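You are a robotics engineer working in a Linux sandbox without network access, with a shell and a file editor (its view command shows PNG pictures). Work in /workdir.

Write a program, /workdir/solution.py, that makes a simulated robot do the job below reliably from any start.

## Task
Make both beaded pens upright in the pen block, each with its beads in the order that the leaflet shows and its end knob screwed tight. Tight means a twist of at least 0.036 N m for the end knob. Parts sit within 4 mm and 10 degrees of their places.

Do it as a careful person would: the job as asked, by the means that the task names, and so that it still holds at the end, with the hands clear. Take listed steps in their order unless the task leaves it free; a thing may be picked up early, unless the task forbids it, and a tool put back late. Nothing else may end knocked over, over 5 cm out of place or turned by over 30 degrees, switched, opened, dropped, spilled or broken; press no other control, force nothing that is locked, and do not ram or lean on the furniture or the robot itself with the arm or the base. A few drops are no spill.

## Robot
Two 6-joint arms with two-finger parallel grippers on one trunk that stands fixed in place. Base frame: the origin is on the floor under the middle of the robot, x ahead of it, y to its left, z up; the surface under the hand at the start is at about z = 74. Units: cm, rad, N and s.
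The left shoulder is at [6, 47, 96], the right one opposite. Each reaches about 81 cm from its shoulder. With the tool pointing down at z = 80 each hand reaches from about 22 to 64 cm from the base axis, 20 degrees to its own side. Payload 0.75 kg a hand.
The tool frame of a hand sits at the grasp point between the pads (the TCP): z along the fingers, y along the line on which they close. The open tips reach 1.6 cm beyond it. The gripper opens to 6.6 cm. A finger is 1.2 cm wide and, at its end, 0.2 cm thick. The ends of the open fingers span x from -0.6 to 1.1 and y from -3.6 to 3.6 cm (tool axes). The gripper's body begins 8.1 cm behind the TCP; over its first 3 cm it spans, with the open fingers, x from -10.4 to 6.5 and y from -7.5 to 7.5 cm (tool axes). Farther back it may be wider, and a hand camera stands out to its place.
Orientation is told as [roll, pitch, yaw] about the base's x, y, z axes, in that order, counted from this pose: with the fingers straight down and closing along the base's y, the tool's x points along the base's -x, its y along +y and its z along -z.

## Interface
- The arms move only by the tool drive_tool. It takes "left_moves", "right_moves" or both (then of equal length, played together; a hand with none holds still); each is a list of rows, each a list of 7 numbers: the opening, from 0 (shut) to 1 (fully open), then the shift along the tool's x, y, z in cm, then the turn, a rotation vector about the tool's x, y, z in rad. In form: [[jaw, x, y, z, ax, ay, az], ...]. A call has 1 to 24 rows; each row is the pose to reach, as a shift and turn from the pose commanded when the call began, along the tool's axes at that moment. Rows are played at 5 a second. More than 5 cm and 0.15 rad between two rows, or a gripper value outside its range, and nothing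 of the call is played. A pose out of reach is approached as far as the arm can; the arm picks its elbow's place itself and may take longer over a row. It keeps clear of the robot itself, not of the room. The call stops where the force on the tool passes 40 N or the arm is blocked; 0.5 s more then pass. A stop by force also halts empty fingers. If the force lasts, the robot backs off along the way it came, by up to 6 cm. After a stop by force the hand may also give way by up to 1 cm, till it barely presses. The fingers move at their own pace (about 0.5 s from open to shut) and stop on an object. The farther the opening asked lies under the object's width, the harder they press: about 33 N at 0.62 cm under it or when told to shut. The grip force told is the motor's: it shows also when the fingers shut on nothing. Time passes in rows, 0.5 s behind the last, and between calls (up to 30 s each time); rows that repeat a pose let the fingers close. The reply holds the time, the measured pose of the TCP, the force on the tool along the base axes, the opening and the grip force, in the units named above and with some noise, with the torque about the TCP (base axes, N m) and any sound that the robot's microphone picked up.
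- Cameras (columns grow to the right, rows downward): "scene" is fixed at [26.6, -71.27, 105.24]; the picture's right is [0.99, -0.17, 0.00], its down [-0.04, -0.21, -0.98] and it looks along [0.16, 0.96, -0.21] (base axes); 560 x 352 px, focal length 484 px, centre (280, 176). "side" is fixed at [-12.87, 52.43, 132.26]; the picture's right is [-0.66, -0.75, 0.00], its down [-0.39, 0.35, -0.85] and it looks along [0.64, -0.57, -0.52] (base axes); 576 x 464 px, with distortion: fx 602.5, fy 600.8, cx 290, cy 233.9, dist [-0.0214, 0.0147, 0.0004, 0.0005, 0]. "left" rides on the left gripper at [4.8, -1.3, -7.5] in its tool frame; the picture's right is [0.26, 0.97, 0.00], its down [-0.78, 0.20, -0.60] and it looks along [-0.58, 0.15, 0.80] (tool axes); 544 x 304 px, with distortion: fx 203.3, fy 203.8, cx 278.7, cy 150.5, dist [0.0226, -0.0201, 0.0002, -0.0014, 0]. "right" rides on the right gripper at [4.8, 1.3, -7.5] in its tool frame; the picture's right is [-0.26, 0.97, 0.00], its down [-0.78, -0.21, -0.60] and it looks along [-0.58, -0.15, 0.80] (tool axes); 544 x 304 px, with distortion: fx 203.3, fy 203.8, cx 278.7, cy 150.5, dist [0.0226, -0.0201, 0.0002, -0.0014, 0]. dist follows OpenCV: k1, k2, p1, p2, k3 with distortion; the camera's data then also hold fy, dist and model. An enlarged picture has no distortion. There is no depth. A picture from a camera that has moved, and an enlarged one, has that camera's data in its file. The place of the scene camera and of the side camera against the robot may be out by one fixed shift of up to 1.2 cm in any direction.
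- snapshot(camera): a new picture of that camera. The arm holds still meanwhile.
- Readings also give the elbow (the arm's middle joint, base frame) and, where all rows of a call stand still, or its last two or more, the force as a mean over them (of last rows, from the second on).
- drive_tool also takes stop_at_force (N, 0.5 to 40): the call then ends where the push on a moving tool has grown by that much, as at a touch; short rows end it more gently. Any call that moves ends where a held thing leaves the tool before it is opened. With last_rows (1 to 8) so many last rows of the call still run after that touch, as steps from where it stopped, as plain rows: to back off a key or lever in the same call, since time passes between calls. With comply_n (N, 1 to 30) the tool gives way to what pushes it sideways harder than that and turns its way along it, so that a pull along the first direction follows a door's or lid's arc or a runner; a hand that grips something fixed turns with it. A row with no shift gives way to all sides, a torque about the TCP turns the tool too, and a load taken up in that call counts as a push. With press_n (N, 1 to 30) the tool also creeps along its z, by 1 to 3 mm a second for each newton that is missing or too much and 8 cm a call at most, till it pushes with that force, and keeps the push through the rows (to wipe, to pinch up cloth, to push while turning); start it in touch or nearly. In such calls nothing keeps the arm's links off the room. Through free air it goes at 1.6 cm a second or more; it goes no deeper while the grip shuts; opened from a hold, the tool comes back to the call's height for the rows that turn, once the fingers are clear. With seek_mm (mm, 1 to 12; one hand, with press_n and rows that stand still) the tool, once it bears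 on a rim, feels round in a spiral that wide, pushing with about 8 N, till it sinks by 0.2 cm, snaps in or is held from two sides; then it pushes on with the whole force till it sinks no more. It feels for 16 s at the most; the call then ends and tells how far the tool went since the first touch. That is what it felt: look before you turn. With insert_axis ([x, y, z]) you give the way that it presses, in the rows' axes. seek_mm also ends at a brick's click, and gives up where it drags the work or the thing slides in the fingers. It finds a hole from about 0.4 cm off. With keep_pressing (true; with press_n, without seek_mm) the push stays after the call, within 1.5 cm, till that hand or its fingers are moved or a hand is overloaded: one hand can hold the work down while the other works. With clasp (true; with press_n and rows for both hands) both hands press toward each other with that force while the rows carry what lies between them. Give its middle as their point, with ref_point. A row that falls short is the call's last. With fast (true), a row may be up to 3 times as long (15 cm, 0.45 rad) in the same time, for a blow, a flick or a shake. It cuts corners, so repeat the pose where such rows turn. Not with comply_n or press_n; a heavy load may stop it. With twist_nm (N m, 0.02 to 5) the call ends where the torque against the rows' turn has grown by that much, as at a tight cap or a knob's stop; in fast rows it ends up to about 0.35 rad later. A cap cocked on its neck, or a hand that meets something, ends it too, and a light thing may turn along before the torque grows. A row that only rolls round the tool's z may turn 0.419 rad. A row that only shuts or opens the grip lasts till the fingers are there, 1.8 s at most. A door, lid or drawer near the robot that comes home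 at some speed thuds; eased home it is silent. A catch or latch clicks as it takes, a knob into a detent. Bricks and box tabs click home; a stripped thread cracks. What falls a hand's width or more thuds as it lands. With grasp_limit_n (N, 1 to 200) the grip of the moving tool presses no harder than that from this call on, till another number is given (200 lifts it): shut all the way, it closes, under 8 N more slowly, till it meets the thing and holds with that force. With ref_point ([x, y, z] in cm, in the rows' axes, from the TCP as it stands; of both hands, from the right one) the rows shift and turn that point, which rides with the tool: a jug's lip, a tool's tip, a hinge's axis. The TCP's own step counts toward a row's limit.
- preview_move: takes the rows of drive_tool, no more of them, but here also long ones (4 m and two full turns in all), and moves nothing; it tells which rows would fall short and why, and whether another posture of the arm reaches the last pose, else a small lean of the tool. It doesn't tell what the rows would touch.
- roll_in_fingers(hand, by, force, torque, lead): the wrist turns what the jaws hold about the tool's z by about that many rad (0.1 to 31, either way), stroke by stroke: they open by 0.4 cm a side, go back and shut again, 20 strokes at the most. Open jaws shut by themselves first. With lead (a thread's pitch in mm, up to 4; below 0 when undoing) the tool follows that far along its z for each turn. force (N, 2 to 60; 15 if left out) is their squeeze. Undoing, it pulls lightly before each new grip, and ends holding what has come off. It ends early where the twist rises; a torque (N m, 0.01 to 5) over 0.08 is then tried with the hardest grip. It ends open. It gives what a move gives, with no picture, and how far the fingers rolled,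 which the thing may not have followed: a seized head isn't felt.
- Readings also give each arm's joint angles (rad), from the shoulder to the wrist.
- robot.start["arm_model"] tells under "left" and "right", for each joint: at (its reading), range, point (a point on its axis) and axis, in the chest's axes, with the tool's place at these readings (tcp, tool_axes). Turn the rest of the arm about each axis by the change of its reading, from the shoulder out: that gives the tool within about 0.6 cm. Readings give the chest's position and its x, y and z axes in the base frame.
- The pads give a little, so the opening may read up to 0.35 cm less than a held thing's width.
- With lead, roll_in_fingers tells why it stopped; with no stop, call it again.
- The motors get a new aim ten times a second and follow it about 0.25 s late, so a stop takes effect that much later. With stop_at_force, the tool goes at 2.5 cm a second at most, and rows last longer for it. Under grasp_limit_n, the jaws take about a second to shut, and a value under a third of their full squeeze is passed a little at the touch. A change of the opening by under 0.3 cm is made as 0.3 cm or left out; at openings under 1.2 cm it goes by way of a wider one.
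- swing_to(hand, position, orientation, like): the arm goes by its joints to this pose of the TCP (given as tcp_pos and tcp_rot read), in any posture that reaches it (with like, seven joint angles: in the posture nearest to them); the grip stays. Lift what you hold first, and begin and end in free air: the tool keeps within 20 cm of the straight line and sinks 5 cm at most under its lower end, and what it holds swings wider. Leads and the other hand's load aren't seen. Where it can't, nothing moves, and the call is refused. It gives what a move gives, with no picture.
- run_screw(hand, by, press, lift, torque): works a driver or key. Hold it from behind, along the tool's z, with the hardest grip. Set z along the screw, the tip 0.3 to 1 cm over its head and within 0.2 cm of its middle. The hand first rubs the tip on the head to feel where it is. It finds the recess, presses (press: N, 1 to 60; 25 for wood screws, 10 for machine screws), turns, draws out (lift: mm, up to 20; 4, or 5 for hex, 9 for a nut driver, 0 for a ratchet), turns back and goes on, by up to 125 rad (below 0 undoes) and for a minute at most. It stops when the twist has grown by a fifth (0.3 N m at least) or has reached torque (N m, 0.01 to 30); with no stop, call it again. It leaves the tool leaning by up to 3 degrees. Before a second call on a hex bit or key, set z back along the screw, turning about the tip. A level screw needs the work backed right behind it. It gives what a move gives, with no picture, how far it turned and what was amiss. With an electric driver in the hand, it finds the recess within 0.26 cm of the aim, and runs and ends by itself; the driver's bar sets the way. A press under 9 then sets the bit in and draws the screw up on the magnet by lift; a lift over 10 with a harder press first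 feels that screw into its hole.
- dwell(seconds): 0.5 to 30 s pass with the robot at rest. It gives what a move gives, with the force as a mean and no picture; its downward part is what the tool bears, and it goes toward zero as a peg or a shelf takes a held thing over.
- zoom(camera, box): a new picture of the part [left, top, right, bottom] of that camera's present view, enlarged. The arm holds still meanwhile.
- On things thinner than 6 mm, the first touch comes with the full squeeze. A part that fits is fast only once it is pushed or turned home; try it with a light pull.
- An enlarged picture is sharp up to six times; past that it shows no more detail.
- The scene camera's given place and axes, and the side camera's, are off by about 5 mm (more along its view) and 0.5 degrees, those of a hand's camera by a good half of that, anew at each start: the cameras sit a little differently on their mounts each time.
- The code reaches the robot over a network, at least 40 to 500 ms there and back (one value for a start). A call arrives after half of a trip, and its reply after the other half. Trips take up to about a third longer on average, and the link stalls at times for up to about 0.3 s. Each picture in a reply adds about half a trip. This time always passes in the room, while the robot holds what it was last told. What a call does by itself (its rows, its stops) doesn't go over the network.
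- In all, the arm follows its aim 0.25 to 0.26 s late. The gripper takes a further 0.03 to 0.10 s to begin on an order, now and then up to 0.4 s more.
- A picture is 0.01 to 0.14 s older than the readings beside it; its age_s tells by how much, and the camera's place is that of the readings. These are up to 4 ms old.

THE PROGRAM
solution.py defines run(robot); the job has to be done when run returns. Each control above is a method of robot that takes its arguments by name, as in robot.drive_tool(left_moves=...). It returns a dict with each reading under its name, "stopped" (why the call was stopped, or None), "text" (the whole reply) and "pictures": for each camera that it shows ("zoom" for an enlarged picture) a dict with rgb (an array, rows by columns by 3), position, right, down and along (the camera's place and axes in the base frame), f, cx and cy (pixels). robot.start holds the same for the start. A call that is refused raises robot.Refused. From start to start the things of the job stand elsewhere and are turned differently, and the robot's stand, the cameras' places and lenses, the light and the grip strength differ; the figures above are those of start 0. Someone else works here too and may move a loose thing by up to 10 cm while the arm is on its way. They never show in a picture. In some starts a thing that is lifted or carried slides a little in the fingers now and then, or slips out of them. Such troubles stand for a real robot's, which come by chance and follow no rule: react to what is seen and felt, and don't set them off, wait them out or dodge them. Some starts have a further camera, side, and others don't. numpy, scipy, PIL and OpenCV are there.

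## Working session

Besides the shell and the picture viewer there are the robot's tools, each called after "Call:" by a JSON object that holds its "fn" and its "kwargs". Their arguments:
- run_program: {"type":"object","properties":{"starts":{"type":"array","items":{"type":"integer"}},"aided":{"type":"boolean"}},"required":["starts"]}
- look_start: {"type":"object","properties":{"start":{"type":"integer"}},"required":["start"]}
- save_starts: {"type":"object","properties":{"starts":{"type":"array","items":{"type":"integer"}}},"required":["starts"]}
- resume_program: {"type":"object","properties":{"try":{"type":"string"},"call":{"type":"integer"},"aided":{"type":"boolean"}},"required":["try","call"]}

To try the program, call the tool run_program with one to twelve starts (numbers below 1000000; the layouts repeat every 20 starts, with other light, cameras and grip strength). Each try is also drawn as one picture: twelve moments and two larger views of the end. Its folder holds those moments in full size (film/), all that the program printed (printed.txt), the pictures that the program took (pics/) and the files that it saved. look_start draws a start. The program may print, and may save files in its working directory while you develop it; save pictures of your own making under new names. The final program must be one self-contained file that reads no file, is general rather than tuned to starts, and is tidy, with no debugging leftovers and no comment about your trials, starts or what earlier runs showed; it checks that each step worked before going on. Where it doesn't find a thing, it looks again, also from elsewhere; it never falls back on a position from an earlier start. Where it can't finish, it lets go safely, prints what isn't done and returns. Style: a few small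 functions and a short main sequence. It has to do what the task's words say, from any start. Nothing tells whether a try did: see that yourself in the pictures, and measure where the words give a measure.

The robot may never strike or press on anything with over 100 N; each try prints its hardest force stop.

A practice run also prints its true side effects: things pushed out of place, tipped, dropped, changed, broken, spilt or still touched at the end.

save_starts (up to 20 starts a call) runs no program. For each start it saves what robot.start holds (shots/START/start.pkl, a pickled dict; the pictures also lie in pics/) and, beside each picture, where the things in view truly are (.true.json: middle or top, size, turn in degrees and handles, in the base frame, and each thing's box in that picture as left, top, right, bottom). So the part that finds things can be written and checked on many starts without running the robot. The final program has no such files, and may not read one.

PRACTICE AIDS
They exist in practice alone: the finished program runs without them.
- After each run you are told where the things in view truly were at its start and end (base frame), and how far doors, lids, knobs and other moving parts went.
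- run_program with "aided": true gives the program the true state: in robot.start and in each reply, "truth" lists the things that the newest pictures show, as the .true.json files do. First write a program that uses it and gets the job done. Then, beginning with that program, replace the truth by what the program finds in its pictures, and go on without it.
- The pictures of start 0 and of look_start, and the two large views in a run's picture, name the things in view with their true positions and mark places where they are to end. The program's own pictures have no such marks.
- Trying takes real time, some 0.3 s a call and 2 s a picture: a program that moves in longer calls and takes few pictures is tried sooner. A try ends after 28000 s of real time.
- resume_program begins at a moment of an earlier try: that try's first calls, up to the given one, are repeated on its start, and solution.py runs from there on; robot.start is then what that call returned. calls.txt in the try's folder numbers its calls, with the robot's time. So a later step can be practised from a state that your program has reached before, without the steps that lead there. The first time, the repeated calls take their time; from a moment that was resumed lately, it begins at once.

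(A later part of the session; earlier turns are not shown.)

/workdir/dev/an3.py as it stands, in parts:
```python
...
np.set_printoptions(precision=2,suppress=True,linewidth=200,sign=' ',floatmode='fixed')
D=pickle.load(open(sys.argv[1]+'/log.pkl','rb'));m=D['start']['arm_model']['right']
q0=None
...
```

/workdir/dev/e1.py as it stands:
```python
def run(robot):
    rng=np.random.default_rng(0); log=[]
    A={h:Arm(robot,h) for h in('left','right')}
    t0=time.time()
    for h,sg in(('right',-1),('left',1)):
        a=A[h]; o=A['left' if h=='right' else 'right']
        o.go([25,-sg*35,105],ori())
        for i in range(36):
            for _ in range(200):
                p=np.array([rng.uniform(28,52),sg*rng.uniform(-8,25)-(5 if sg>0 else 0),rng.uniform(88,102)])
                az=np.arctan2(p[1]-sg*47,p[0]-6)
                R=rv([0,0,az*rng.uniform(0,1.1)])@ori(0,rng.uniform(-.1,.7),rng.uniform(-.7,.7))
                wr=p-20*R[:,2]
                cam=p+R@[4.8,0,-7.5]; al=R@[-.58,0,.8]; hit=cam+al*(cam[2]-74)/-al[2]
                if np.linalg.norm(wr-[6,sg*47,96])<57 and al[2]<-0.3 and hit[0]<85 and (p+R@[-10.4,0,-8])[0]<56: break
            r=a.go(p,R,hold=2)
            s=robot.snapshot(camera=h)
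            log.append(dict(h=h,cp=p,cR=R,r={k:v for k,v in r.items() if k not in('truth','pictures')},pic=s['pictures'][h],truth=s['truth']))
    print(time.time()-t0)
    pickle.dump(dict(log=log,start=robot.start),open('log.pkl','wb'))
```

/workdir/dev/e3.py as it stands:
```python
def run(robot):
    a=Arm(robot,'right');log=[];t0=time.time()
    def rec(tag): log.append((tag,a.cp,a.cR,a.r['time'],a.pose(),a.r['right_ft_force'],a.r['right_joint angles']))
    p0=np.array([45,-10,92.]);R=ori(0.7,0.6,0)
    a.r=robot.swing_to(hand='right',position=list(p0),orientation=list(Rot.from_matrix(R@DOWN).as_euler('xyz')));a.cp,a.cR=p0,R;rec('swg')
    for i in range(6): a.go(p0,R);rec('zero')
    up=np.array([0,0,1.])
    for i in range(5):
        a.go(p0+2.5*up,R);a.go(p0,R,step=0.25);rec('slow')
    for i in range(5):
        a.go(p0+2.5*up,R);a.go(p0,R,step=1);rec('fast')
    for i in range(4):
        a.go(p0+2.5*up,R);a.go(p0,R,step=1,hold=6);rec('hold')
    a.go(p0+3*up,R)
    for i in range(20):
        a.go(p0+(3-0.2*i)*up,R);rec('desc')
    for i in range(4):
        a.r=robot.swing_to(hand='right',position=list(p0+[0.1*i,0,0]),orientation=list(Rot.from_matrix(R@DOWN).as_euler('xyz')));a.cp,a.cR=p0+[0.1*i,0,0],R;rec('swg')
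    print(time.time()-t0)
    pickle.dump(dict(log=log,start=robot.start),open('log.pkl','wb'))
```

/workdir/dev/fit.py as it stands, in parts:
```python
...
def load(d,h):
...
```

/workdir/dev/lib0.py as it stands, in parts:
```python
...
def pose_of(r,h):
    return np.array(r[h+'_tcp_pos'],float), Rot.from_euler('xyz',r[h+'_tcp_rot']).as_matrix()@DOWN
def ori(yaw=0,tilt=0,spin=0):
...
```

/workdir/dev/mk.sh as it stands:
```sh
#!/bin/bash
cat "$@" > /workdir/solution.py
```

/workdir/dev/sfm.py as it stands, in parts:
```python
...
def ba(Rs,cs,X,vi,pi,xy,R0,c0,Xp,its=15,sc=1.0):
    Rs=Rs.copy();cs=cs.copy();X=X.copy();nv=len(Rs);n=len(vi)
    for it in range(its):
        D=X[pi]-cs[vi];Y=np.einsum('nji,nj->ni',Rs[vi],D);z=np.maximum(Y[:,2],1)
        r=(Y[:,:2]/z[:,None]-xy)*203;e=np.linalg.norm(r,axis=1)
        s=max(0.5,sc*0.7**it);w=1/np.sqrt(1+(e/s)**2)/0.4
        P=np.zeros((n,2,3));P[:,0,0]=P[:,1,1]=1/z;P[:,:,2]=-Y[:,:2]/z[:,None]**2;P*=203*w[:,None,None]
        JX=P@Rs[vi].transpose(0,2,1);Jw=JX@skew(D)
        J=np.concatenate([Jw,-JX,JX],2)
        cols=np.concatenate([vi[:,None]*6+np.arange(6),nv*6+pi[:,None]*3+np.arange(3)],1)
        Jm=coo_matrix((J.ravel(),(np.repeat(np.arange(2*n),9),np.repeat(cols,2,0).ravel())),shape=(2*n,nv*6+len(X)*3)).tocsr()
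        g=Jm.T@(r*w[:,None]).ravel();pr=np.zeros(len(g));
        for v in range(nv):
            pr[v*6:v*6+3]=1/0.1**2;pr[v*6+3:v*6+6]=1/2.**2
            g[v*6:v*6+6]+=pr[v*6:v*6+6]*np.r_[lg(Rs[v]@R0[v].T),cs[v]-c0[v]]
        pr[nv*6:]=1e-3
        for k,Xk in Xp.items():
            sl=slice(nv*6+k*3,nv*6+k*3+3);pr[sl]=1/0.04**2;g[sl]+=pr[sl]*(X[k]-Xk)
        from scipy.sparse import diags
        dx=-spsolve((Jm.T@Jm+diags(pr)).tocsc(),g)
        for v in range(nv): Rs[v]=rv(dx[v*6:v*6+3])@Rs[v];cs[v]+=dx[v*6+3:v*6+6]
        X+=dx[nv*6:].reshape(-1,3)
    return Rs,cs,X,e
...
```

```bash
cd /workdir
cat > dev/core.py <<'E'
"""Builds two beaded pens upright in the pen block."""
import itertools

import cv2
import numpy as np
from numpy.linalg import norm
from scipy.optimize import least_squares
from scipy.spatial.transform import Rotation

UP = np.array([0.0, 0.0, 1.0])
DOWN = np.diag([-1.0, 1.0, -1.0])          # tool axes with the fingers straight down


class Trouble(Exception):
    """A step did not work."""


# ---------------------------------------------------------------- geometry

def unit(v):
    return v / norm(v, axis=-1, keepdims=True)


def turn(vector):
    return cv2.Rodrigues(np.asarray(vector, float))[0]


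def turn_of(matrix):
    return Rotation.from_matrix(matrix).as_rotvec()


def rot_y(a):
    return np.array([[np.cos(a), 0, np.sin(a)], [0, 1, 0], [-np.sin(a), 0, np.cos(a)]])


def rot_z(a):
    return np.array([[np.cos(a), -np.sin(a), 0], [np.sin(a), np.cos(a), 0], [0, 0, 1]])


def wrap(a):
    return (a + np.pi) % (2 * np.pi) - np.pi


def attitude(heading, lean, spin=0.0):
    """Tool axes with the fingers leaning from straight down toward a heading."""
    return rot_z(heading) @ rot_y(np.pi - lean) @ rot_z(spin)


def crossing(origins, rays):
    """The point nearest to some rays."""
    across = np.eye(3) - rays[:, :, None] * rays[:, None, :]
    return np.linalg.solve(across.sum(0) + 1e-9 * np.eye(3), np.einsum('nij,nj->i', across, origins))


# ---------------------------------------------------------------- one arm

class Arm:
    """An arm that is steered by the true pose of its tool.

    Its errors are 6 joint offsets, the base's tilt (2) and shift (3), the camera's turn (3) and
    shift (3) on its mount, and the sag of three joints under gravity.
    """
    ERROR_SIZE = np.array([.015, .01, .01, .05, .05, .05] + [.005] * 2 + [.3] * 3
                          + [.004] * 3 + [.3] * 3 + [.002] * 3)
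    PLAY = np.array([.006, .018, .011, .006, .008, .006])      # a joint's dead band, rad

    def __init__(self, robot, name):
        self.robot, self.name = robot, name
        model = robot.start['arm_model'][name]
        self.signs = np.array([1, 1, 1, 1, 1, 1] if name == 'right' else [-1, 1, 1, -1, 1, -1])
        points, chest = np.array(model['point']), np.array(robot.start['chest position'])
        self.shoulder = points[1] + chest
        self.links = norm(np.diff([points[1], points[3], points[5], model['tcp']], axis=0), axis=1)
        upper = points[3] - points[1]
        self.crank = np.arctan2(norm(upper[:2]), upper[2]) - model['at'][1]
        self.limits = np.delete(model['range'], 2, 0)
        self.errors = np.zeros(len(self.ERROR_SIZE))
        self.q = np.delete(model['at'], 2) * self.signs
        self.aim = self.q.copy()
        self.rising_lag = -self.PLAY / 2
        self.jaw = 1.0
        self.reply = robot.start
        place, axes = self.read_pose(self.q)
        picture = robot.start['pictures'][name]
        self.mount = axes.T @ (picture['position'] - place), axes.T @ camera_axes(picture)

    def read_pose(self, q):
        """The tool's place and axes as the robot reads them at joint angles q."""
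        yaw = rot_z(q[0])
        fore = yaw @ rot_y(q[1] + q[2])
        axes = fore @ rot_z(q[3]) @ rot_y(q[4]) @ rot_z(q[5])
        upper = yaw @ rot_y(q[1] + self.crank)
        return self.shoulder + self.links @ [upper[:, 2], fore[:, 2], axes[:, 2]], axes

    def read_joints(self, place, axes, flip=1):
        """The inverse of read_pose; None where the arm is too short."""
        upper, fore, hand = self.links
        wrist = place - hand * axes[:, 2] - self.shoulder
        far = norm(wrist)
        if not 15 < far < upper + fore:
            return None
        bend = np.arccos((far ** 2 - upper ** 2 - fore ** 2) / (2 * upper * fore))
        pitch = np.arccos(wrist[2] / far) - np.arcsin(fore * np.sin(bend) / far)
        yaw = np.arctan2(wrist[1], wrist[0])
        rest = (rot_z(yaw) @ rot_y(pitch + bend)).T @ axes
        return np.array([yaw, pitch - self.crank, bend + self.crank,
                         np.arctan2(flip * rest[1, 2], flip * rest[0, 2]),
                         flip * np.arccos(np.clip(rest[2, 2], -1, 1)),
                         np.arctan2(flip * rest[2, 1], -flip * rest[2, 0])])

    def offsets(self, q, errors):
        fore, tool = q[1] + q[2], np.sin(q[1] + q[2]) * np.cos(q[4]) + np.cos(q[1] + q[2]) * np.sin(q[4]) * np.cos(q[3])
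        wrist = np.cos(fore) * np.sin(q[4]) + np.sin(fore) * np.cos(q[4]) * np.cos(q[3])
        loads = [0, np.sin(q[1] + self.crank) + .6 * np.sin(fore) + .15 * tool, np.sin(fore) + .25 * tool, 0, wrist, 0]
        return errors[:6] + np.array([0, errors[17], errors[18], 0, errors[19], 0]) * loads

    def pose(self, q=None, errors=None):
        """The tool's true place and axes."""
        q, errors = self.q if q is None else q, self.errors if errors is None else errors
        place, axes = self.read_pose(q + self.offsets(q, errors))
        tilt = turn([*errors[6:8], 0])
        return self.shoulder + errors[8:11] + tilt @ (place - self.shoulder), tilt @ axes

    def camera_pose(self, q, errors=None):
        errors = self.errors if errors is None else errors
        place, axes = self.pose(q, errors)
        return place + axes @ (self.mount[0] + errors[14:17]), axes @ turn(errors[11:14]) @ self.mount[1]

    def joints_for(self, place, axes, flip=1):
        """The joint readings at which the tool truly has this pose; None if there are none."""
        tilt = turn([*self.errors[6:8], 0])
        q = self.read_joints(self.shoulder + tilt.T @ (place - self.shoulder - self.errors[8:11]), tilt.T @ axes, flip)
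        if q is None:
            return None
        q = wrap(q - self.offsets(q, self.errors))
        inside = (q > self.limits[:, 0] + .05) & (q < self.limits[:, 1] - .05)
        return q if inside.all() and q[2] > self.crank + .22 else None

    def heading(self, place):
        return np.arctan2(*(place - self.shoulder)[1::-1])

    def note(self, reply):
        """Takes the joint angles from a reply, refined by the finer reading of the tool's place."""
        self.reply = reply
        q = np.delete(reply[self.name + '_joint angles'], 2) * self.signs
        place = self.read_pose(q)[0]
        slope = np.array([self.read_pose(q + 1e-4 * e)[0] - place for e in np.eye(6)]).T / 1e-4
        miss = reply[self.name + '_tcp_pos'] - place
        self.q = q + slope.T @ np.linalg.solve(slope @ slope.T + 100 * np.eye(3), miss)

    @property
    def width(self):
        return self.reply[self.name + '_width']

    def play(self, aims, **options):
        """Sends joint aims as rows, in as many calls as it takes."""
        aims = list(aims)
        while aims:
            place, axes = self.read_pose(self.aim)
            rows = []
            while aims and len(rows) < 24 and not (rows and norm(rows[-1][4:]) > 2.8):
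                self.aim = aims.pop(0)
                goal, goal_axes = self.read_pose(self.aim)
                rows.append([float(v) for v in (self.jaw, *axes.T @ (goal - place), *turn_of(axes.T @ goal_axes))])
            before = self.q
            self.note(self.robot.drive_tool(**{self.name + '_moves': rows}, **options))
            if self.reply['stopped']:
                self.aim = self.q.copy()
                raise Trouble(f'the {self.name} arm stopped: {self.reply["stopped"]}')
            lag, moved = self.q - self.aim, self.q - before
            held = np.clip(self.rising_lag, lag - self.PLAY, lag)
            self.rising_lag = np.where(moved > .002, lag, np.where(moved < -.002, lag - self.PLAY, held))

    def steps(self, start, end, pace):
        """Joint aims from start to end, at most pace cm apart at the tool."""
        knots = [self.read_pose(q) for q in np.linspace(start, end, 9)]
        shift = max(norm(a[0] - b[0]) for a, b in zip(knots, knots[1:]))
        angle = max(norm(turn_of(a[1].T @ b[1])) for a, b in zip(knots, knots[1:]))
        count = max(8 * shift / pace, 8 * angle / .13, np.abs(end - start).max() / .2, 1)
        return list(np.linspace(start, end, int(np.ceil(count)) + 1)[1:])

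    def lead(self, q, start):
        """The aim that brings the joints from start to q, in spite of their friction."""
        lag = np.where(q > start, self.rising_lag, self.rising_lag + self.PLAY)
        return q - lag

    def follow(self, path, pace=4.0, rest=0, **options):
        """Moves through a list of joint readings."""
        aims, last = [self.aim], self.q
        for q in path:
            aims += self.steps(aims[-1], self.lead(q, last), pace)
            last = q
        self.play(aims[1:] + aims[-1:] * rest, **options)

    def look(self, point=None, radius=None):
        """A picture from the hand's camera: all of it, or enlarged on a ball around a point."""
        if point is None:
            picture = self.robot.snapshot(camera=self.name)['pictures'][self.name]
        else:
            whole = View(self, self.robot.start['pictures'][self.name], self.q)
            height, width = whole.rgb.shape[:2]
            ball = whole.project(point + radius * np.vstack([whole.axes.T[:2], -whole.axes.T[:2]]))
            half = max(np.ptp(ball[:, 1]), np.ptp(ball[:, 0]) * height / width, height / 6) / 2
            half = np.array([width / height, 1]) * min(half, height / 2.2)
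            middle = np.clip(ball.mean(0), half, [width, height] - half)
            box = [int(round(v)) for v in (*middle - half, *middle + half)]
            picture = self.robot.zoom(camera=self.name, box=box)['pictures']['zoom']
        axes = camera_axes(picture) @ self.mount[1].T
        q = self.read_joints(picture['position'] - axes @ self.mount[0], axes, np.sign(self.q[4]))
        return View(self, picture, self.q if q is None or np.abs(q - self.q).max() > .05 else q)


# ---------------------------------------------------------------- pictures

def camera_axes(picture):
    u, _, v = np.linalg.svd(np.array([picture['right'], picture['down'], picture['along']]).T)
    return u @ v


class View:
    """A picture from a hand's camera, with the camera's true place and axes."""

    def __init__(self, arm, picture, q):
        self.arm, self.q, self.rgb, self.width = arm, q, picture['rgb'], arm.width
        self.f = picture['f']
        self.matrix = np.array([[self.f, 0, picture['cx'] - .5], [0, picture.get('fy', self.f), picture['cy'] - .5], [0, 0, 1]])
        self.dist = np.array(picture.get('dist', np.zeros(5)), float)
        self.update()

    def update(self):
        self.place, self.axes = self.arm.camera_pose(self.q)

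    def project(self, points):
        local = (np.reshape(points, (-1, 3)) - self.place) @ self.axes
        flat = local[:, :2] / np.maximum(local[:, 2:], 1e-3)
        r2 = np.minimum((flat ** 2).sum(1, keepdims=True), 3.0)
        k1, k2, p1, p2 = self.dist[:4]
        bent = flat * (1 + k1 * r2 + k2 * r2 ** 2 + 2 * np.clip(flat, -2, 2) @ [[p2], [p1]]) + r2 * [p2, p1]
        return bent * np.diag(self.matrix)[:2] + self.matrix[:2, 2]

    def flat(self, pixels):
        return cv2.undistortPoints(np.reshape(pixels, (-1, 1, 2)).astype(float), self.matrix, self.dist)[:, 0]

    def rays(self, pixels):
        flat = self.flat(pixels)
        return unit(np.c_[flat, np.ones(len(flat))] @ self.axes.T)

    def at_height(self, pixels, z):
        rays = self.rays(pixels)
        return self.place + rays * ((z - self.place[2]) / rays[:, 2:])


# ---------------------------------------------------------------- calibration

def landmarks(view):
    """SIFT points of a picture, away from the black fingers."""
    bright = cv2.morphologyEx((view.rgb.max(2) > 75).astype(np.uint8), cv2.MORPH_CLOSE, np.ones((9, 9)))
    sift = cv2.SIFT_create(1200, contrastThreshold=.02, enable_precise_upscale=True)
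    points, marks = sift.detectAndCompute(cv2.cvtColor(view.rgb, cv2.COLOR_RGB2GRAY), cv2.erode(bright, np.ones((7, 7))))
    return view.flat([p.pt for p in points]), np.sqrt(marks / marks.sum(1, keepdims=True))


def matches(a, b):
    likeness = a @ b.T
    best = likeness.argmax(1)
    gaps = np.sqrt(2.00001 - 2 * np.partition(likeness, -2, axis=1)[:, -2:])
    good = np.flatnonzero((likeness.argmax(0)[best] == np.arange(len(a))) & (gaps[:, 1] < .75 * gaps[:, 0]))
    return good, best[good]


def tracks(views, flats, pairs, slack):
    """Chains the matches that agree with the cameras' poses; gives 3D points and their sightings."""
    rays = [unit(np.c_[f, np.ones(len(f))] @ v.axes.T) for v, f in zip(views, flats)]
    groups = {}
    for (i, j), (a, b) in pairs.items():
        good = np.abs(np.cross(rays[i][a], rays[j][b]) @ unit(views[i].place - views[j].place)) < slack
        for m, n in zip(a[good], b[good]):
            one, two = groups.get((i, m), {i: m}), groups.get((j, n), {j: n})
            if one is not two and not one.keys() & two.keys():
                one.update(two)
                groups.update({key: one for key in one.items()})
    points, sightings = [], []
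    for group in {id(g): g for g in groups.values() if len(g) > 2}.values():
        origins, seen = np.array([views[i].place for i in group]), np.array([rays[i][m] for i, m in group.items()])
        point = crossing(origins, seen)
        if np.median(norm(unit(point - origins) - seen, axis=1)) < slack and 8 < norm(point - origins, axis=1).min() < 120:
            sightings += [(i, len(points), *flats[i][m]) for i, m in group.items()]
            points.append(point)
    return np.array(points), np.array(sightings)


def adjust(arms, views, points, sightings, scales):
    """Bundle adjustment of the arms' errors and the points; gives the misses in pixels."""
    which, point = sightings[:, :2].T.astype(int)
    size, f = len(Arm.ERROR_SIZE), views[0].f
    prior = np.tile(Arm.ERROR_SIZE, len(arms)) ** -2.0
    for scale in scales:
        slopes = np.zeros((len(views), 6, size * len(arms)))
        for view, slope in zip(views, slopes):
            for k in range(size):
                place, axes = view.arm.camera_pose(view.q, view.arm.errors + 1e-5 * np.eye(size)[k])
                spin = axes @ view.axes.T
                slope[:, arms.index(view.arm) * size + k] = np.r_[spin[2, 1], spin[0, 2], spin[1, 0], place - view.place] / 1e-5
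        axes, offset = np.array([v.axes for v in views])[which], points[point] - np.array([v.place for v in views])[which]
        local = np.einsum('nji,nj->ni', axes, offset)
        depth = np.maximum(local[:, 2:], 1)
        miss = (local[:, :2] / depth - sightings[:, 2:]) * f
        weight = 2 / np.sqrt(1 + (miss ** 2).sum(1, keepdims=True) / scale ** 2)
        by_point = (axes[:, :, :2] - axes[:, :, 2:] * (local[:, :2] / depth)[:, None]).transpose(0, 2, 1) * (f * weight / depth)[..., None]
        by_error = np.concatenate([np.cross(by_point, offset[:, None]), -by_point], 2) @ slopes[which]
        own, mixed, pull = np.zeros((len(points), 3, 3)) + 1e-3 * np.eye(3), np.zeros((len(points), 3, len(prior))), np.zeros((len(points), 3))
        np.add.at(own, point, by_point.transpose(0, 2, 1) @ by_point)
        np.add.at(mixed, point, by_point.transpose(0, 2, 1) @ by_error)
        np.add.at(pull, point, np.einsum('nij,ni->nj', by_point, miss * weight))
        own = np.linalg.inv(own)
        flat, shared = by_error.reshape(-1, len(prior)), (own @ mixed).reshape(-1, len(prior))
        step = -np.linalg.solve(flat.T @ flat + np.diag(prior) - mixed.reshape(-1, len(prior)).T @ shared,
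                                flat.T @ (miss * weight).ravel() + prior * np.concatenate([a.errors for a in arms]) - shared.T @ pull.ravel())
        points -= np.einsum('nij,nj->ni', own, pull + mixed @ step)
        for arm, change in zip(arms, step.reshape(len(arms), -1)):
            arm.errors = arm.errors + change
        for view in views:
            view.update()
    return norm(miss, axis=1)


def calibrate(arms, views):
    """Finds the arms' errors from pictures of the same things taken in many postures."""
    flats, marks = zip(*map(landmarks, views))
    pairs = {(i, j): matches(marks[i], marks[j]) for i, j in itertools.combinations(range(len(views)), 2)}
    for slack, scales in ((.1, np.geomspace(10, 1, 8)), (.012, np.geomspace(2, .5, 5)), (.005, [.5] * 4)):
        points, sightings = tracks(views, flats, pairs, slack)
        misses = adjust(arms, views, points, sightings, scales)
    return points, misses
E
cat > dev/t_cal.py <<'E'
import sys,pickle,time; sys.path.insert(0,'dev')
from core import *
np.set_printoptions(precision=2,suppress=True,linewidth=200)
class Fake: pass
for d in('runs/005_start1','runs/005_start6','runs/005_start12'):
    D=pickle.load(open(d+'/log.pkl','rb'));Rs,cs,cnt,X=pickle.load(open(d+'/sfm.pkl','rb'))
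    rb=Fake();rb.start=D['start'];arms=[Arm(rb,h) for h in('left','right')];V=[]
    print(arms[0].links,arms[0].crank,arms[0].mount[0],arms[1].mount[0])
    for e in D['log']:
        a=arms[e['h']=='right'];a.note(e['r']);p=e['pic']
        axes=camera_axes(p)@a.mount[1].T
        q=a.read_joints(p['position']-axes@a.mount[0],axes,np.sign(a.q[4]))
        V.append(View(a,p,q))
    t=time.time();pts,m=calibrate(arms,V[::3]);print(time.time()-t,len(pts),len(m),np.median(m))
    for v in V: v.update()
    for a in arms:
        print(np.degrees(a.errors[:8]),a.errors[8:11],np.degrees(a.errors[11:14]),a.errors[14:17],np.degrees(a.errors[17:]))
        E=np.array([np.r_[np.degrees(turn_of(v.axes@Rs[i].T)),v.place-cs[i]] for i,v in enumerate(V) if v.arm is a and cnt[i]>60])
        print('   mean',E.mean(0),'sd',E.std(0))
E
OMP_NUM_THREADS=1 python3 dev/t_cal.py
```

```text
[30.58 30.   19.98] 0.1961200879747101 [ 4.91 -1.27 -7.36] [ 4.81  1.34 -7.39]
2.79563307762146 913 4596 0.21637697630247035
[ 0.26 -0.02 -0.17 -2.94 -1.86 -2.74 -0.25  0.11] [-0.02  0.2   0.14] [-0.24  0.14 -0.03] [0.04 0.17 0.46] [-0.02  0.11  0.15]
   mean [-0.12 -0.23 -0.59 -0.1  -0.38 -0.16] sd [0.03 0.05 0.04 0.1  0.06 0.05]
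[-0.56 -0.05 -0.09 -0.32  2.02 -1.76  0.05 -0.11] [ 0.02 -0.2  -0.14] [-0.18  0.22 -0.01] [-0.29 -0.01  0.01] [ 0.04  0.1  -0.04]
   mean [-0.12 -0.23 -0.63 -0.34 -0.45 -0.1 ] sd [0.03 0.05 0.04 0.1  0.07 0.05]
[30.58 30.   19.98] 0.19598486235651827 [ 4.77 -1.36 -7.31] [ 4.85  1.29 -7.36]
2.651703357696533 796 3916 0.2128170193151529
[ 0.32 -0.37 -0.04 -1.36 -0.28 -1.52 -0.2   0.24] [-0.08  0.25 -0.02] [-0.15  0.24 -0.01] [0.07 0.01 0.39] [0.03 0.01 0.07]
   mean [-0.11 -0.   -0.08 -0.    0.15 -0.07] sd [0.04 0.06 0.03 0.05 0.04 0.03]
[-1.46  0.13  0.33  4.39  0.08  2.61  0.23 -0.24] [ 0.08 -0.25  0.02] [ 0.06 -0.03  0.02] [ 0.67  0.09 -0.53] [ 0.01 -0.08 -0.01]
   mean [-0.14  0.08 -0.09 -0.04  0.12  0.03] sd [0.06 0.06 0.03 0.03 0.04 0.06]
[30.58 30.01 19.98] 0.19582401725592144 [ 4.93 -1.25 -7.29] [ 4.8   1.31 -7.35]
2.3159449100494385 746 3665 0.20554654281605908
[ 0.02  0.01 -0.41 -0.38  0.41 -3.5  -0.07 -0.12] [-0.08  0.2  -0.02] [-0.18  0.12 -0.03] [ 0.08  0.1  -0.11] [-0.01 -0.06  0.11]
   mean [ 0.06 -0.31 -0.11 -0.24  0.11  0.11] sd [0.03 0.06 0.04 0.03 0.03 0.04]
[-1.12 -0.41  0.03  3.3   1.31 -0.67  0.1   0.12] [ 0.08 -0.2   0.02] [-0.01  0.09 -0.01] [ 0.04  0.05 -0.04] [ 0.02 -0.05  0.02]
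   mean [ 0.07 -0.32 -0.17 -0.32  0.04  0.1 ] sd [0.05 0.07 0.04 0.06 0.03 0.05]
```

```bash
cd /workdir; cat > dev/t2.py <<'E'
import sys,pickle,time; sys.path.insert(0,'dev')
from core import *
np.set_printoptions(precision=3,suppress=True,linewidth=200)
class Fake: pass
for d in('runs/005_start1','runs/005_start6'):
    D=pickle.load(open(d+'/log.pkl','rb'))
    rb=Fake();rb.start=D['start'];arms=[Arm(rb,h) for h in('left','right')]
    for a in arms:
        m=rb.start['arm_model'][a.name];p,R=a.read_pose(a.q)
        print(a.name,p-m['tcp']-[0,0,96],p-rb.start[a.name+'_tcp_pos'],turn_of(R@np.array(m['tool_axes'])),a.mount[0],turn_of(a.mount[1]))
        M=[];Q=[]
        for e in D['log']:
            if e['h']!=a.name: continue
            a.note(e['r']);pc=e['pic'];axes=camera_axes(pc)@a.mount[1].T
            p,R=a.read_pose(a.q)
            M.append(np.r_[axes.T@(pc['position']-e['r'][a.name+'_tcp_pos']),turn_of(R.T@axes)]);Q.append(a.q-np.delete(e['r'][a.name+'_joint angles'],2)*a.signs)
        print('  ',np.mean(M,0),np.std(M,0),np.mean(Q,0)*1e3)
for i in range(8):
    rb=Fake();rb.start=pickle.load(open(f'shots/{i}/start.pkl','rb'));print([ (a.mount[0],turn_of(a.mount[1])) for a in [Arm(rb,h) for h in('left','right')]])
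E
python3 dev/t2.py | sed 's/array//g'
```

```text
left [-0.015  0.    -0.01 ] [-0.015 -0.02  -0.01 ] [ 0.     0.001 -0.001] [ 4.907 -1.267 -7.361] [-0.544 -0.418  1.264]
   [ 4.93  -1.319 -7.358  0.001  0.     0.   ] [0.038 0.052 0.028 0.001 0.001 0.001] [ 0.161 -0.212 -0.054  0.053  0.067  0.   ]
right [-0.021  0.002  0.004] [-0.031 -0.018  0.004] [0.    0.001 0.001] [ 4.807  1.34  -7.391] [-0.448 -0.582  1.76 ]
   [ 4.823  1.309 -7.388 -0.001 -0.     0.001] [0.032 0.022 0.02  0.001 0.001 0.001] [-0.1    0.052 -0.183 -0.061 -0.13   0.   ]
left [-0.028  0.011  0.016] [-0.038  0.031  0.016] [-0.     0.001 -0.001] [ 4.773 -1.359 -7.314] [-0.544 -0.418  1.265]
   [ 4.803 -1.34  -7.317  0.001  0.     0.   ] [0.038 0.028 0.016 0.001 0.001 0.001] [ 0.284  0.483 -0.365  0.109 -0.449  0.   ]
right [-0.02   0.006  0.019] [-0.02  -0.014  0.009] [0.    0.001 0.001] [ 4.845  1.287 -7.365] [-0.448 -0.582  1.761]
   [ 4.875  1.283 -7.402 -0.    -0.001 -0.   ] [0.019 0.034 0.02  0.001 0.001 0.001] [-0.362  0.494 -0.294 -0.125 -0.364  0.   ]
[(([ 4.926, -1.161, -7.289]), ([-0.546, -0.418,  1.262])), (([ 4.787,  1.333, -7.338]), ([-0.45 , -0.582,  1.759]))]
[(([ 4.907, -1.267, -7.361]), ([-0.544, -0.418,  1.264])), (([ 4.807,  1.34 , -7.391]), ([-0.448, -0.582,  1.76 ]))]
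[(([ 4.74 , -1.314, -7.354]), ([-0.545, -0.418,  1.263])), (([ 4.817,  1.244, -7.409]), ([-0.448, -0.582,  1.76 ]))]
[(([ 4.702, -1.36 , -7.27 ]), ([-0.545, -0.419,  1.264])), (([ 4.862,  1.213, -7.354]), ([-0.449, -0.583,  1.76 ]))]
[(([ 4.887, -1.313, -7.346]), ([-0.545, -0.419,  1.264])), (([ 4.83 ,  1.325, -7.398]), ([-0.449, -0.583,  1.76 ]))]
[(([ 4.689, -1.312, -7.278]), ([-0.544, -0.418,  1.264])), (([ 4.827,  1.228, -7.354]), ([-0.449, -0.582,  1.76 ]))]
[(([ 4.773, -1.359, -7.314]), ([-0.544, -0.418,  1.265])), (([ 4.845,  1.287, -7.365]), ([-0.448, -0.582,  1.761]))]
[(([ 4.889, -1.193, -7.288]), ([-0.545, -0.418,  1.265])), (([ 4.754,  1.302, -7.38 ]), ([-0.449, -0.582,  1.762]))]
```

```bash
cd /workdir; cat > dev/x1.py <<'E'

import pickle, time
np.set_printoptions(precision=2,suppress=True,linewidth=200)
# x, y (toward the arm's own side), z, heading (toward the other side), lean
LOOKOUTS = [(30, 16, 104, .0, .0), (30, 22, 98, -.7, .1), (40, 22, 104, -.3, -.15), (45, 20, 93, .3, .55), (42, 14, 104, 1.3, .0),
            (42, 6, 92, .9, .5), (36, 2, 100, .1, .25), (34, -4, 94, .7, .6), (28, 0, 104, .9, .1), (27, 6, 92, -.2, .3),
            (27, 14, 90, .8, .75), (24, 14, 102, .4, -.1)]
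def park(arm):
    s=arm.signs[0]
    arm.follow([arm.joints_for(np.array([24,-s*36,104.]),attitude(0.3*s,0))])
def survey(arms):
    views=[]
    for a in arms: park(a)
    for a in arms:
        s=a.signs[0]
        for x,y,z,h,l in LOOKOUTS:
            q=a.joints_for(np.array([x,-s*y,z],float),attitude(s*h,l))
            if q is None: print('skip',x,y,z); continue
            a.follow([q],rest=1);views.append(a.look())
        park(a)
    pts,m=calibrate(arms,views);print(len(pts),len(m),np.median(m))
    return views
def dump(v): return dict(arm=v.arm.name,q=v.q,rgb=v.rgb,matrix=v.matrix,dist=v.dist,place=v.place,axes=v.axes,f=v.f,width=v.width)
E
cat > dev/e4.py <<'E'
def run(robot):
    t0=time.time()
    arms=[Arm(robot,h) for h in('left','right')]
    views=survey(arms);print(time.time()-t0)
    T={}
    for c in('scene','side','left','right'):
        for t in robot.snapshot(camera=c)['truth']: T[tuple(t['centre'])]=t
    out=[]
    for a in arms:
        s=a.signs[0]
        for t in T.values():
            c=np.array(t['centre'])
            if (c[1]>0)!=(a.name=='left') or t['name'] in('bead board','pen rest'): continue
            for dh,l,back in((0,.6,5),(.6,.35,9),(-.5,.7,8)):
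                for dl in(0,.15,.3):
                    R=attitude(a.heading(c)+dh,l+dl);q=a.joints_for(c-R[:,2]*back+[0,0,3+3*('pen' in t['name'])],R)
                    if q is not None: break
                if q is None: continue
                a.follow([q],rest=1)
                if 'blank' in t['name']:
                    u=np.array([-np.sin(np.radians(t['yaw'])),np.cos(np.radians(t['yaw'])),0])
                    for k in(-7.5,0,7): out.append((t,dump(a.look(c+u*k,1.5))))
                    out.append((t,dump(a.look(c,9))))
                elif 'block' in t['name']:
                    u=np.array([np.cos(np.radians(t['yaw'])),np.sin(np.radians(t['yaw'])),0])
                    out.append((t,dump(a.look(c+4*u+[0,0,1.9],1.5))));out.append((t,dump(a.look(c,8))))
                else: out.append((t,dump(a.look(c,1.5))))
        park(a)
    print(time.time()-t0)
    pickle.dump(dict(views=[dump(v) for v in views],close=out,errors=[a.errors for a in arms],truth=list(T.values()),start=robot.start),open('log.pkl','wb'))
E
dev/mk.sh dev/core.py dev/x1.py dev/e4.py
```

```text
(no output)
```

Call:
{"fn": "run_program", "kwargs": {"starts": [4,14], "aided": true}}

```text
start 4: the program ran to its end; ended at 239 s after 173 calls; force stops 0; side effects: none; picture: runs/008_start4/film.png
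truly, at the start (base frame, cm): pen block middle [51.4, 3.3, 75.9], turned 171.0 degrees; round bead middle [47.5, -20.2, 74.8], turned 2.0 degrees; spacer bead middle [41.1, -11.2, 75.8], turned -90.0 degrees; large bead middle [31.2, -7.8, 75.0], turned -9.0 degrees; faceted bead middle [56.0, -3.9, 74.7], turned 13.0 degrees; round bead middle [62.5, -21.3, 74.7], turned -114.0 degrees; pen blank middle [51.3, 26.8, 76.2], turned -120.0 degrees; faceted bead middle [36.8, -6.0, 74.7], turned -92.0 degrees; round bead middle [38.4, -1.2, 74.7], turned 46.0 degrees; large bead middle [60.8, -12.6, 75.0], turned 65.0 degrees; spacer bead middle [51.1, -11.1, 75.8], turned -90.0 degrees; round bead middle [34.2, -15.8, 75.6], turned 126.0 degrees; pen blank middle [48.5, 21.9, 76.2], turned -120.0 degrees; end knob middle [36.7, 7.4, 74.7], turned 84.0 degrees; end knob middle [33.8, -2.1, 74.7], turned 147.0 degrees; bead board middle [46.1, -13.7, 74.9], turned -90.0 degrees
truly, at the end (base frame, cm): pen block middle [51.4, 3.3, 75.9], turned 171.0 degrees; round bead middle [47.5, -20.2, 74.8], turned 2.0 degrees; spacer bead middle [41.1, -11.2, 75.8], turned -90.0 degrees; large bead middle [31.2, -7.8, 75.0], turned -9.0 degrees; faceted bead middle [56.0, -3.9, 74.7], turned 13.0 degrees; round bead middle [62.5, -21.3, 74.7], turned -114.0 degrees; pen blank middle [51.3, 26.8, 76.2], turned -120.0 degrees; faceted bead middle [36.8, -6.0, 74.7], turned -92.0 degrees; round bead middle [38.4, -1.2, 74.7], turned 46.0 degrees; large bead middle [60.8, -12.6, 75.0], turned 65.0 degrees; spacer bead middle [51.1, -11.1, 75.8], turned -90.0 degrees; round bead middle [34.2, -15.8, 75.6], turned 126.0 degrees; pen blank middle [48.5, 21.9, 76.2], turned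 -120.0 degrees; end knob middle [36.7, 7.4, 74.7], turned 84.0 degrees; end knob middle [33.8, -2.1, 74.7], turned 147.0 degrees; spacer ring middle [32.4, 36.5, 75.0], turned -90.0 degrees
640 2766 0.22558410197774598
76.15512800216675
246.35993337631226

start 14: the program ran to its end; ended at 223 s after 171 calls; force stops 0; side effects: none; picture: runs/008_start14/film.png
truly, at the start (base frame, cm): pen block middle [41.3, 0.8, 75.9], turned 3.0 degrees; round bead middle [57.6, -21.8, 74.7], turned 101.0 degrees; spacer bead middle [40.9, -12.4, 75.8], turned -90.0 degrees; large bead middle [33.6, -25.2, 75.0], turned 13.0 degrees; faceted bead middle [57.4, -6.1, 74.7], turned -168.0 degrees; round bead middle [52.5, -17.2, 75.6], turned -77.0 degrees; pen blank middle [45.2, 26.3, 76.2], turned -90.0 degrees; faceted bead middle [34.2, -8.1, 74.7], turned 14.0 degrees; round bead middle [60.7, -5.0, 74.7], turned 179.0 degrees; large bead middle [60.1, 10.5, 75.0], turned 27.0 degrees; spacer bead middle [50.9, -12.4, 75.8], turned -90.0 degrees; round bead middle [37.2, -14.4, 75.6], turned -177.0 degrees; pen blank middle [45.2, 20.7, 76.2], turned -90.0 degrees; end knob middle [36.5, 13.0, 74.7], turned 39.0 degrees; end knob middle [52.8, 1.0, 74.7], turned -94.0 degrees; pen rest middle [48.3, 23.5, 75.0], turned -90.0 degrees
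truly, at the end (base frame, cm): pen block middle [41.3, 0.8, 75.9], turned 3.0 degrees; round bead middle [57.6, -21.8, 74.7], turned 101.0 degrees; spacer bead middle [40.9, -12.4, 75.8], turned -90.0 degrees; large bead middle [33.6, -25.2, 75.0], turned 13.0 degrees; faceted bead middle [57.4, -6.1, 74.7], turned -168.0 degrees; round bead middle [52.5, -17.2, 75.6], turned -77.0 degrees; pen blank middle [45.2, 26.3, 76.2], turned -90.0 degrees; faceted bead middle [34.2, -8.1, 74.7], turned 14.0 degrees; round bead middle [60.7, -5.0, 74.7], turned 179.0 degrees; large bead middle [60.1, 10.5, 75.0], turned 27.0 degrees; spacer bead middle [50.9, -12.4, 75.8], turned -90.0 degrees; round bead middle [37.2, -14.4, 75.6], turned -177.0 degrees; pen blank middle [45.2, 20.7, 76.2], turned -90.0 degrees; end knob middle [36.5, 13.0, 74.7], turned 39.0 degrees; end knob middle [52.8, 1.0, 74.7], turned -94.0 degrees; spacer ring middle [32.4, 36.5, 75.0], turned -90.0 degrees
742 3322 0.22833615045619698
76.42196869850159
238.81517624855042
```

```bash
cd /workdir; cat > dev/sheet.py <<'E'
import numpy as np,cv2
from PIL import Image
def sheet(ims,path,cols=6,w=272,labels=None,crop=None):
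    T=[]
    for i,im in enumerate(ims):
        if crop: 
            h,W=im.shape[:2];im=im[:,max(0,W//2-int(h*crop/2)):W//2+int(h*crop/2)]
        hh=int(w/(crop or 544/304));im=cv2.resize(np.ascontiguousarray(im),(w,hh),interpolation=cv2.INTER_AREA)
        if labels: cv2.putText(im,str(labels[i]),(2,12),cv2.FONT_HERSHEY_SIMPLEX,0.42,(0,0,0),3);cv2.putText(im,str(labels[i]),(2,12),cv2.FONT_HERSHEY_SIMPLEX,0.42,(255,255,0),1)
        T.append(im)
    while len(T)%cols: T.append(T[0]*0)
    Image.fromarray(np.vstack([np.hstack(T[i:i+cols]) for i in range(0,len(T),cols)])).save(path)
E
python3 - <<'E'
import sys,pickle; sys.path.insert(0,'dev')
from sheet import *
D=pickle.load(open('runs/008_start4/log.pkl','rb'))
C=[(t,v) for t,v in D['close'] if 'pen' not in t['name']]
sheet([v['rgb'] for t,v in C],'v/a.png',cols=6,w=250,labels=[f"{t['name'][:5]} T{t['tilt']}" for t,v in C],crop=1.15)
C=[(t,v) for t,v in D['close'] if 'pen' in t['name']]
print(len(C))
sheet([v['rgb'] for t,v in C[:14]],'v/b.png',cols=4,w=400)
E
```

```text
30
```

View /workdir/v/a.png

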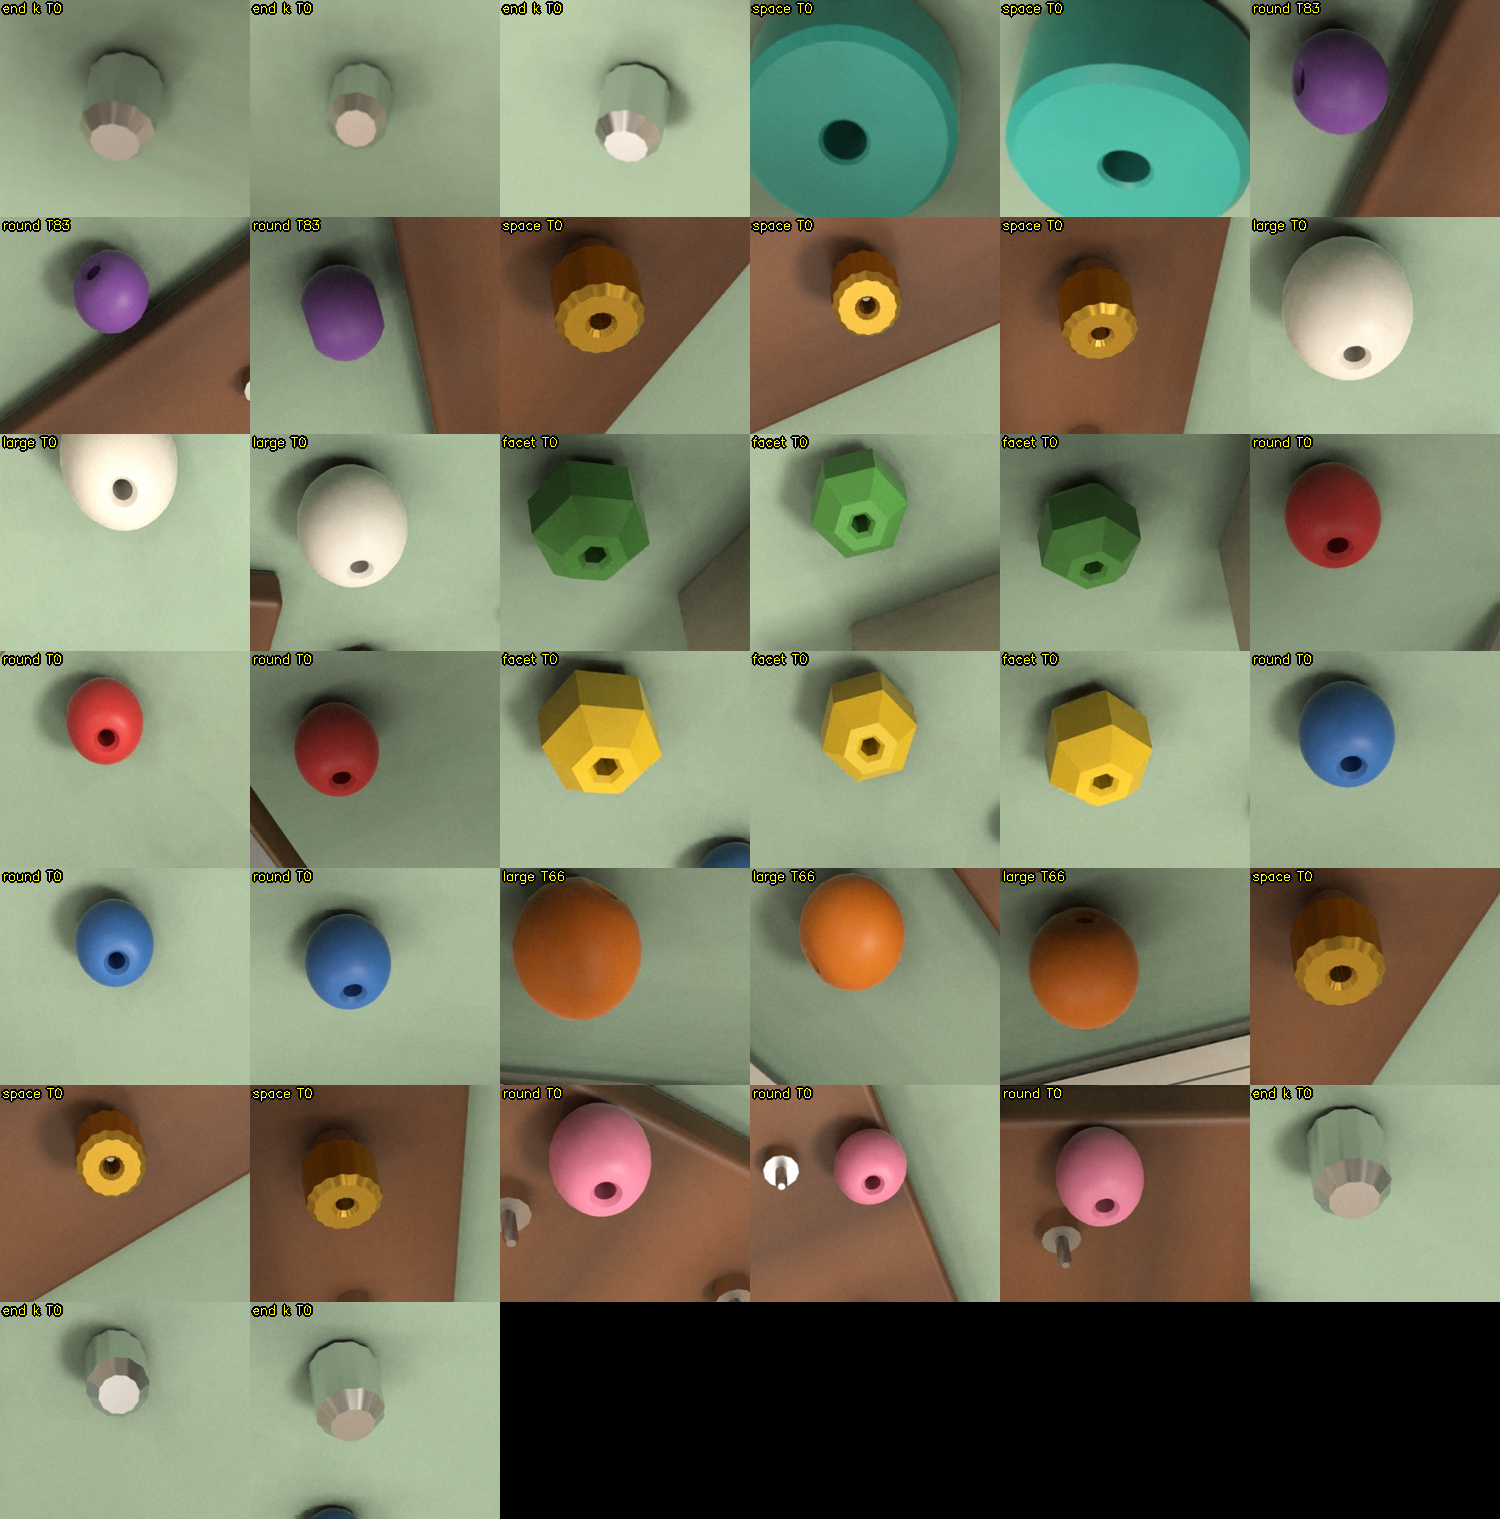

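View /workdir/v/b.png

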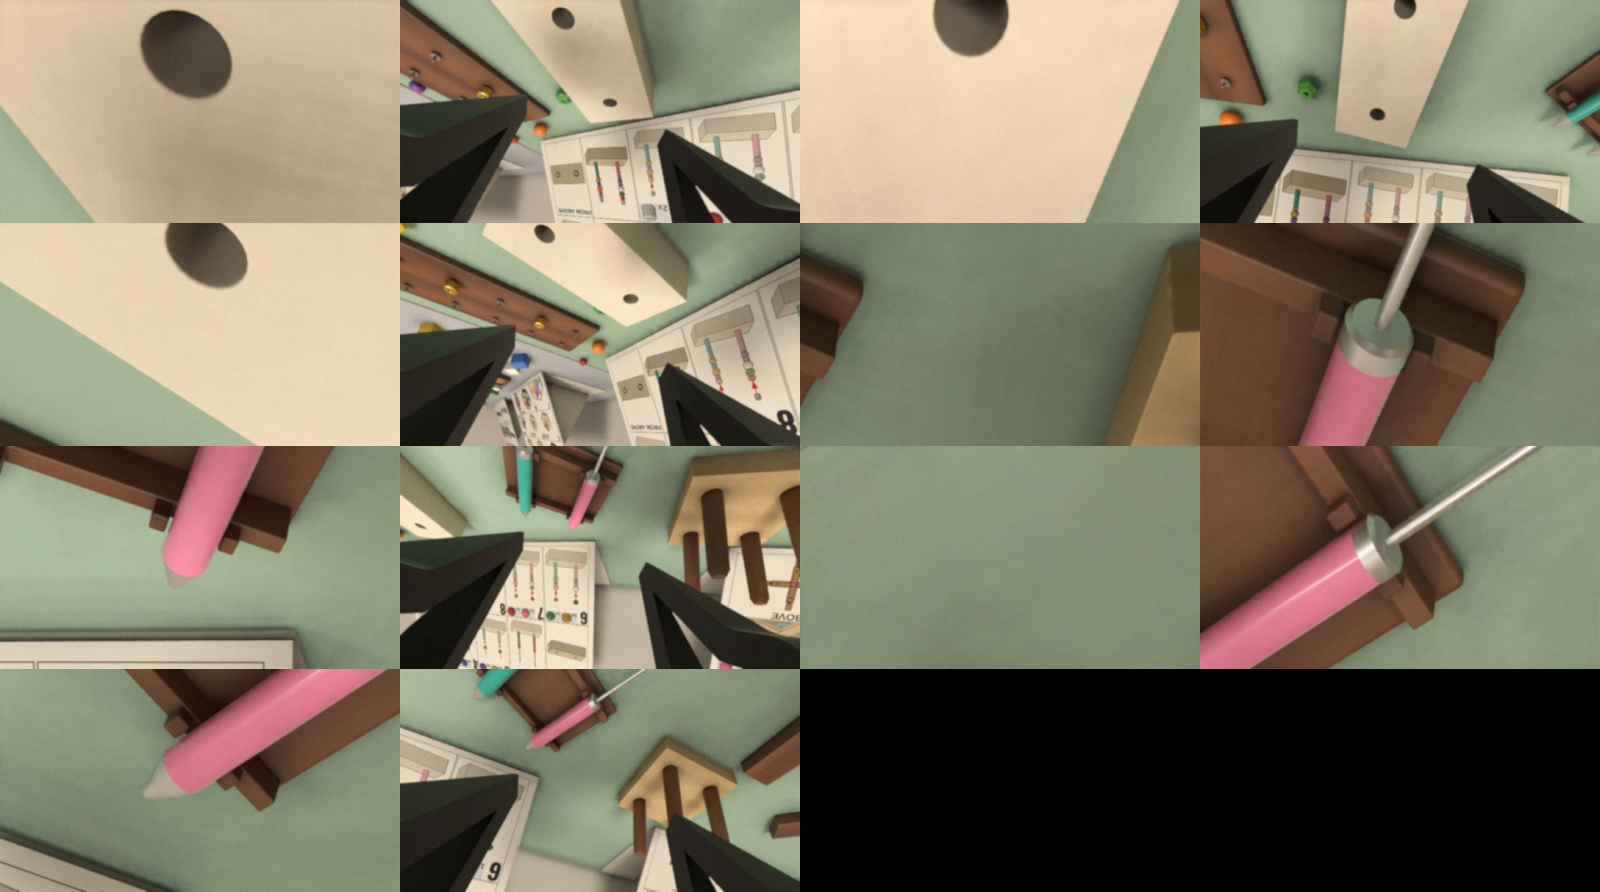

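```bash
cd /workdir; cat > dev/off.py <<'E'
import sys,pickle; sys.path.insert(0,'dev')
from core import *
from sheet import *
np.set_printoptions(precision=2,suppress=True,linewidth=200)
class Fake: pass
def undump(d):
    v=View.__new__(View);v.__dict__.update(d);return v
E
python3 - <<'E'
import sys; sys.path.insert(0,'dev')
from off import *
ims=[]
for s in(4,14):
    D=pickle.load(open(f'runs/008_start{s}/log.pkl','rb'));V=[undump(v) for v in D['views']]
    res=0.1;X,Y=np.meshgrid(np.arange(70,22,-res),np.arange(40,-42,-res),indexing='ij');P=np.c_[X.ravel(),Y.ravel(),np.full(X.size,75.)]
    St=[]
    for h in('left','right'):
        m=cv2.erode((np.percentile([v.rgb.max(2) for v in V if v.arm==h],85,axis=0)>90).astype(np.uint8),np.ones((5,5)))
        for v in V:
            if v.arm!=h: continue
            uv=v.project(P).reshape(*X.shape,2).astype(np.float32)
            im=cv2.remap(v.rgb,uv[...,0],uv[...,1],cv2.INTER_LINEAR).astype(np.float32);ok=cv2.remap(m,uv[...,0],uv[...,1],cv2.INTER_NEAREST)>0
            d=P-v.place;ok&=(-d[:,2]/norm(d,axis=1)>0.55).reshape(X.shape)
            im[~ok]=np.nan;St.append(im)
    St=np.array(St);cnt=(~np.isnan(St[...,0])).sum(0)
    ims.append(np.hstack([np.nan_to_num(np.nanmedian(St,0)).astype(np.uint8),cv2.applyColorMap((np.minimum(cnt,10)*25).astype(np.uint8),cv2.COLORMAP_JET)[...,::-1]]))
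Image.fromarray(np.vstack(ims)).save('v/a.png')
C=[(t,v) for t,v in D['close'] if 'pen' in t['name']]
F=[v['rgb'] for t,v in D['close'] if 'facet' in t['name']]
sheet([v['rgb'] for t,v in C[6:30] if v['f']>500][:9]+[F[0],F[2],F[5]],'v/b.png',cols=3,w=500)
E
```

```text
(no output)
```

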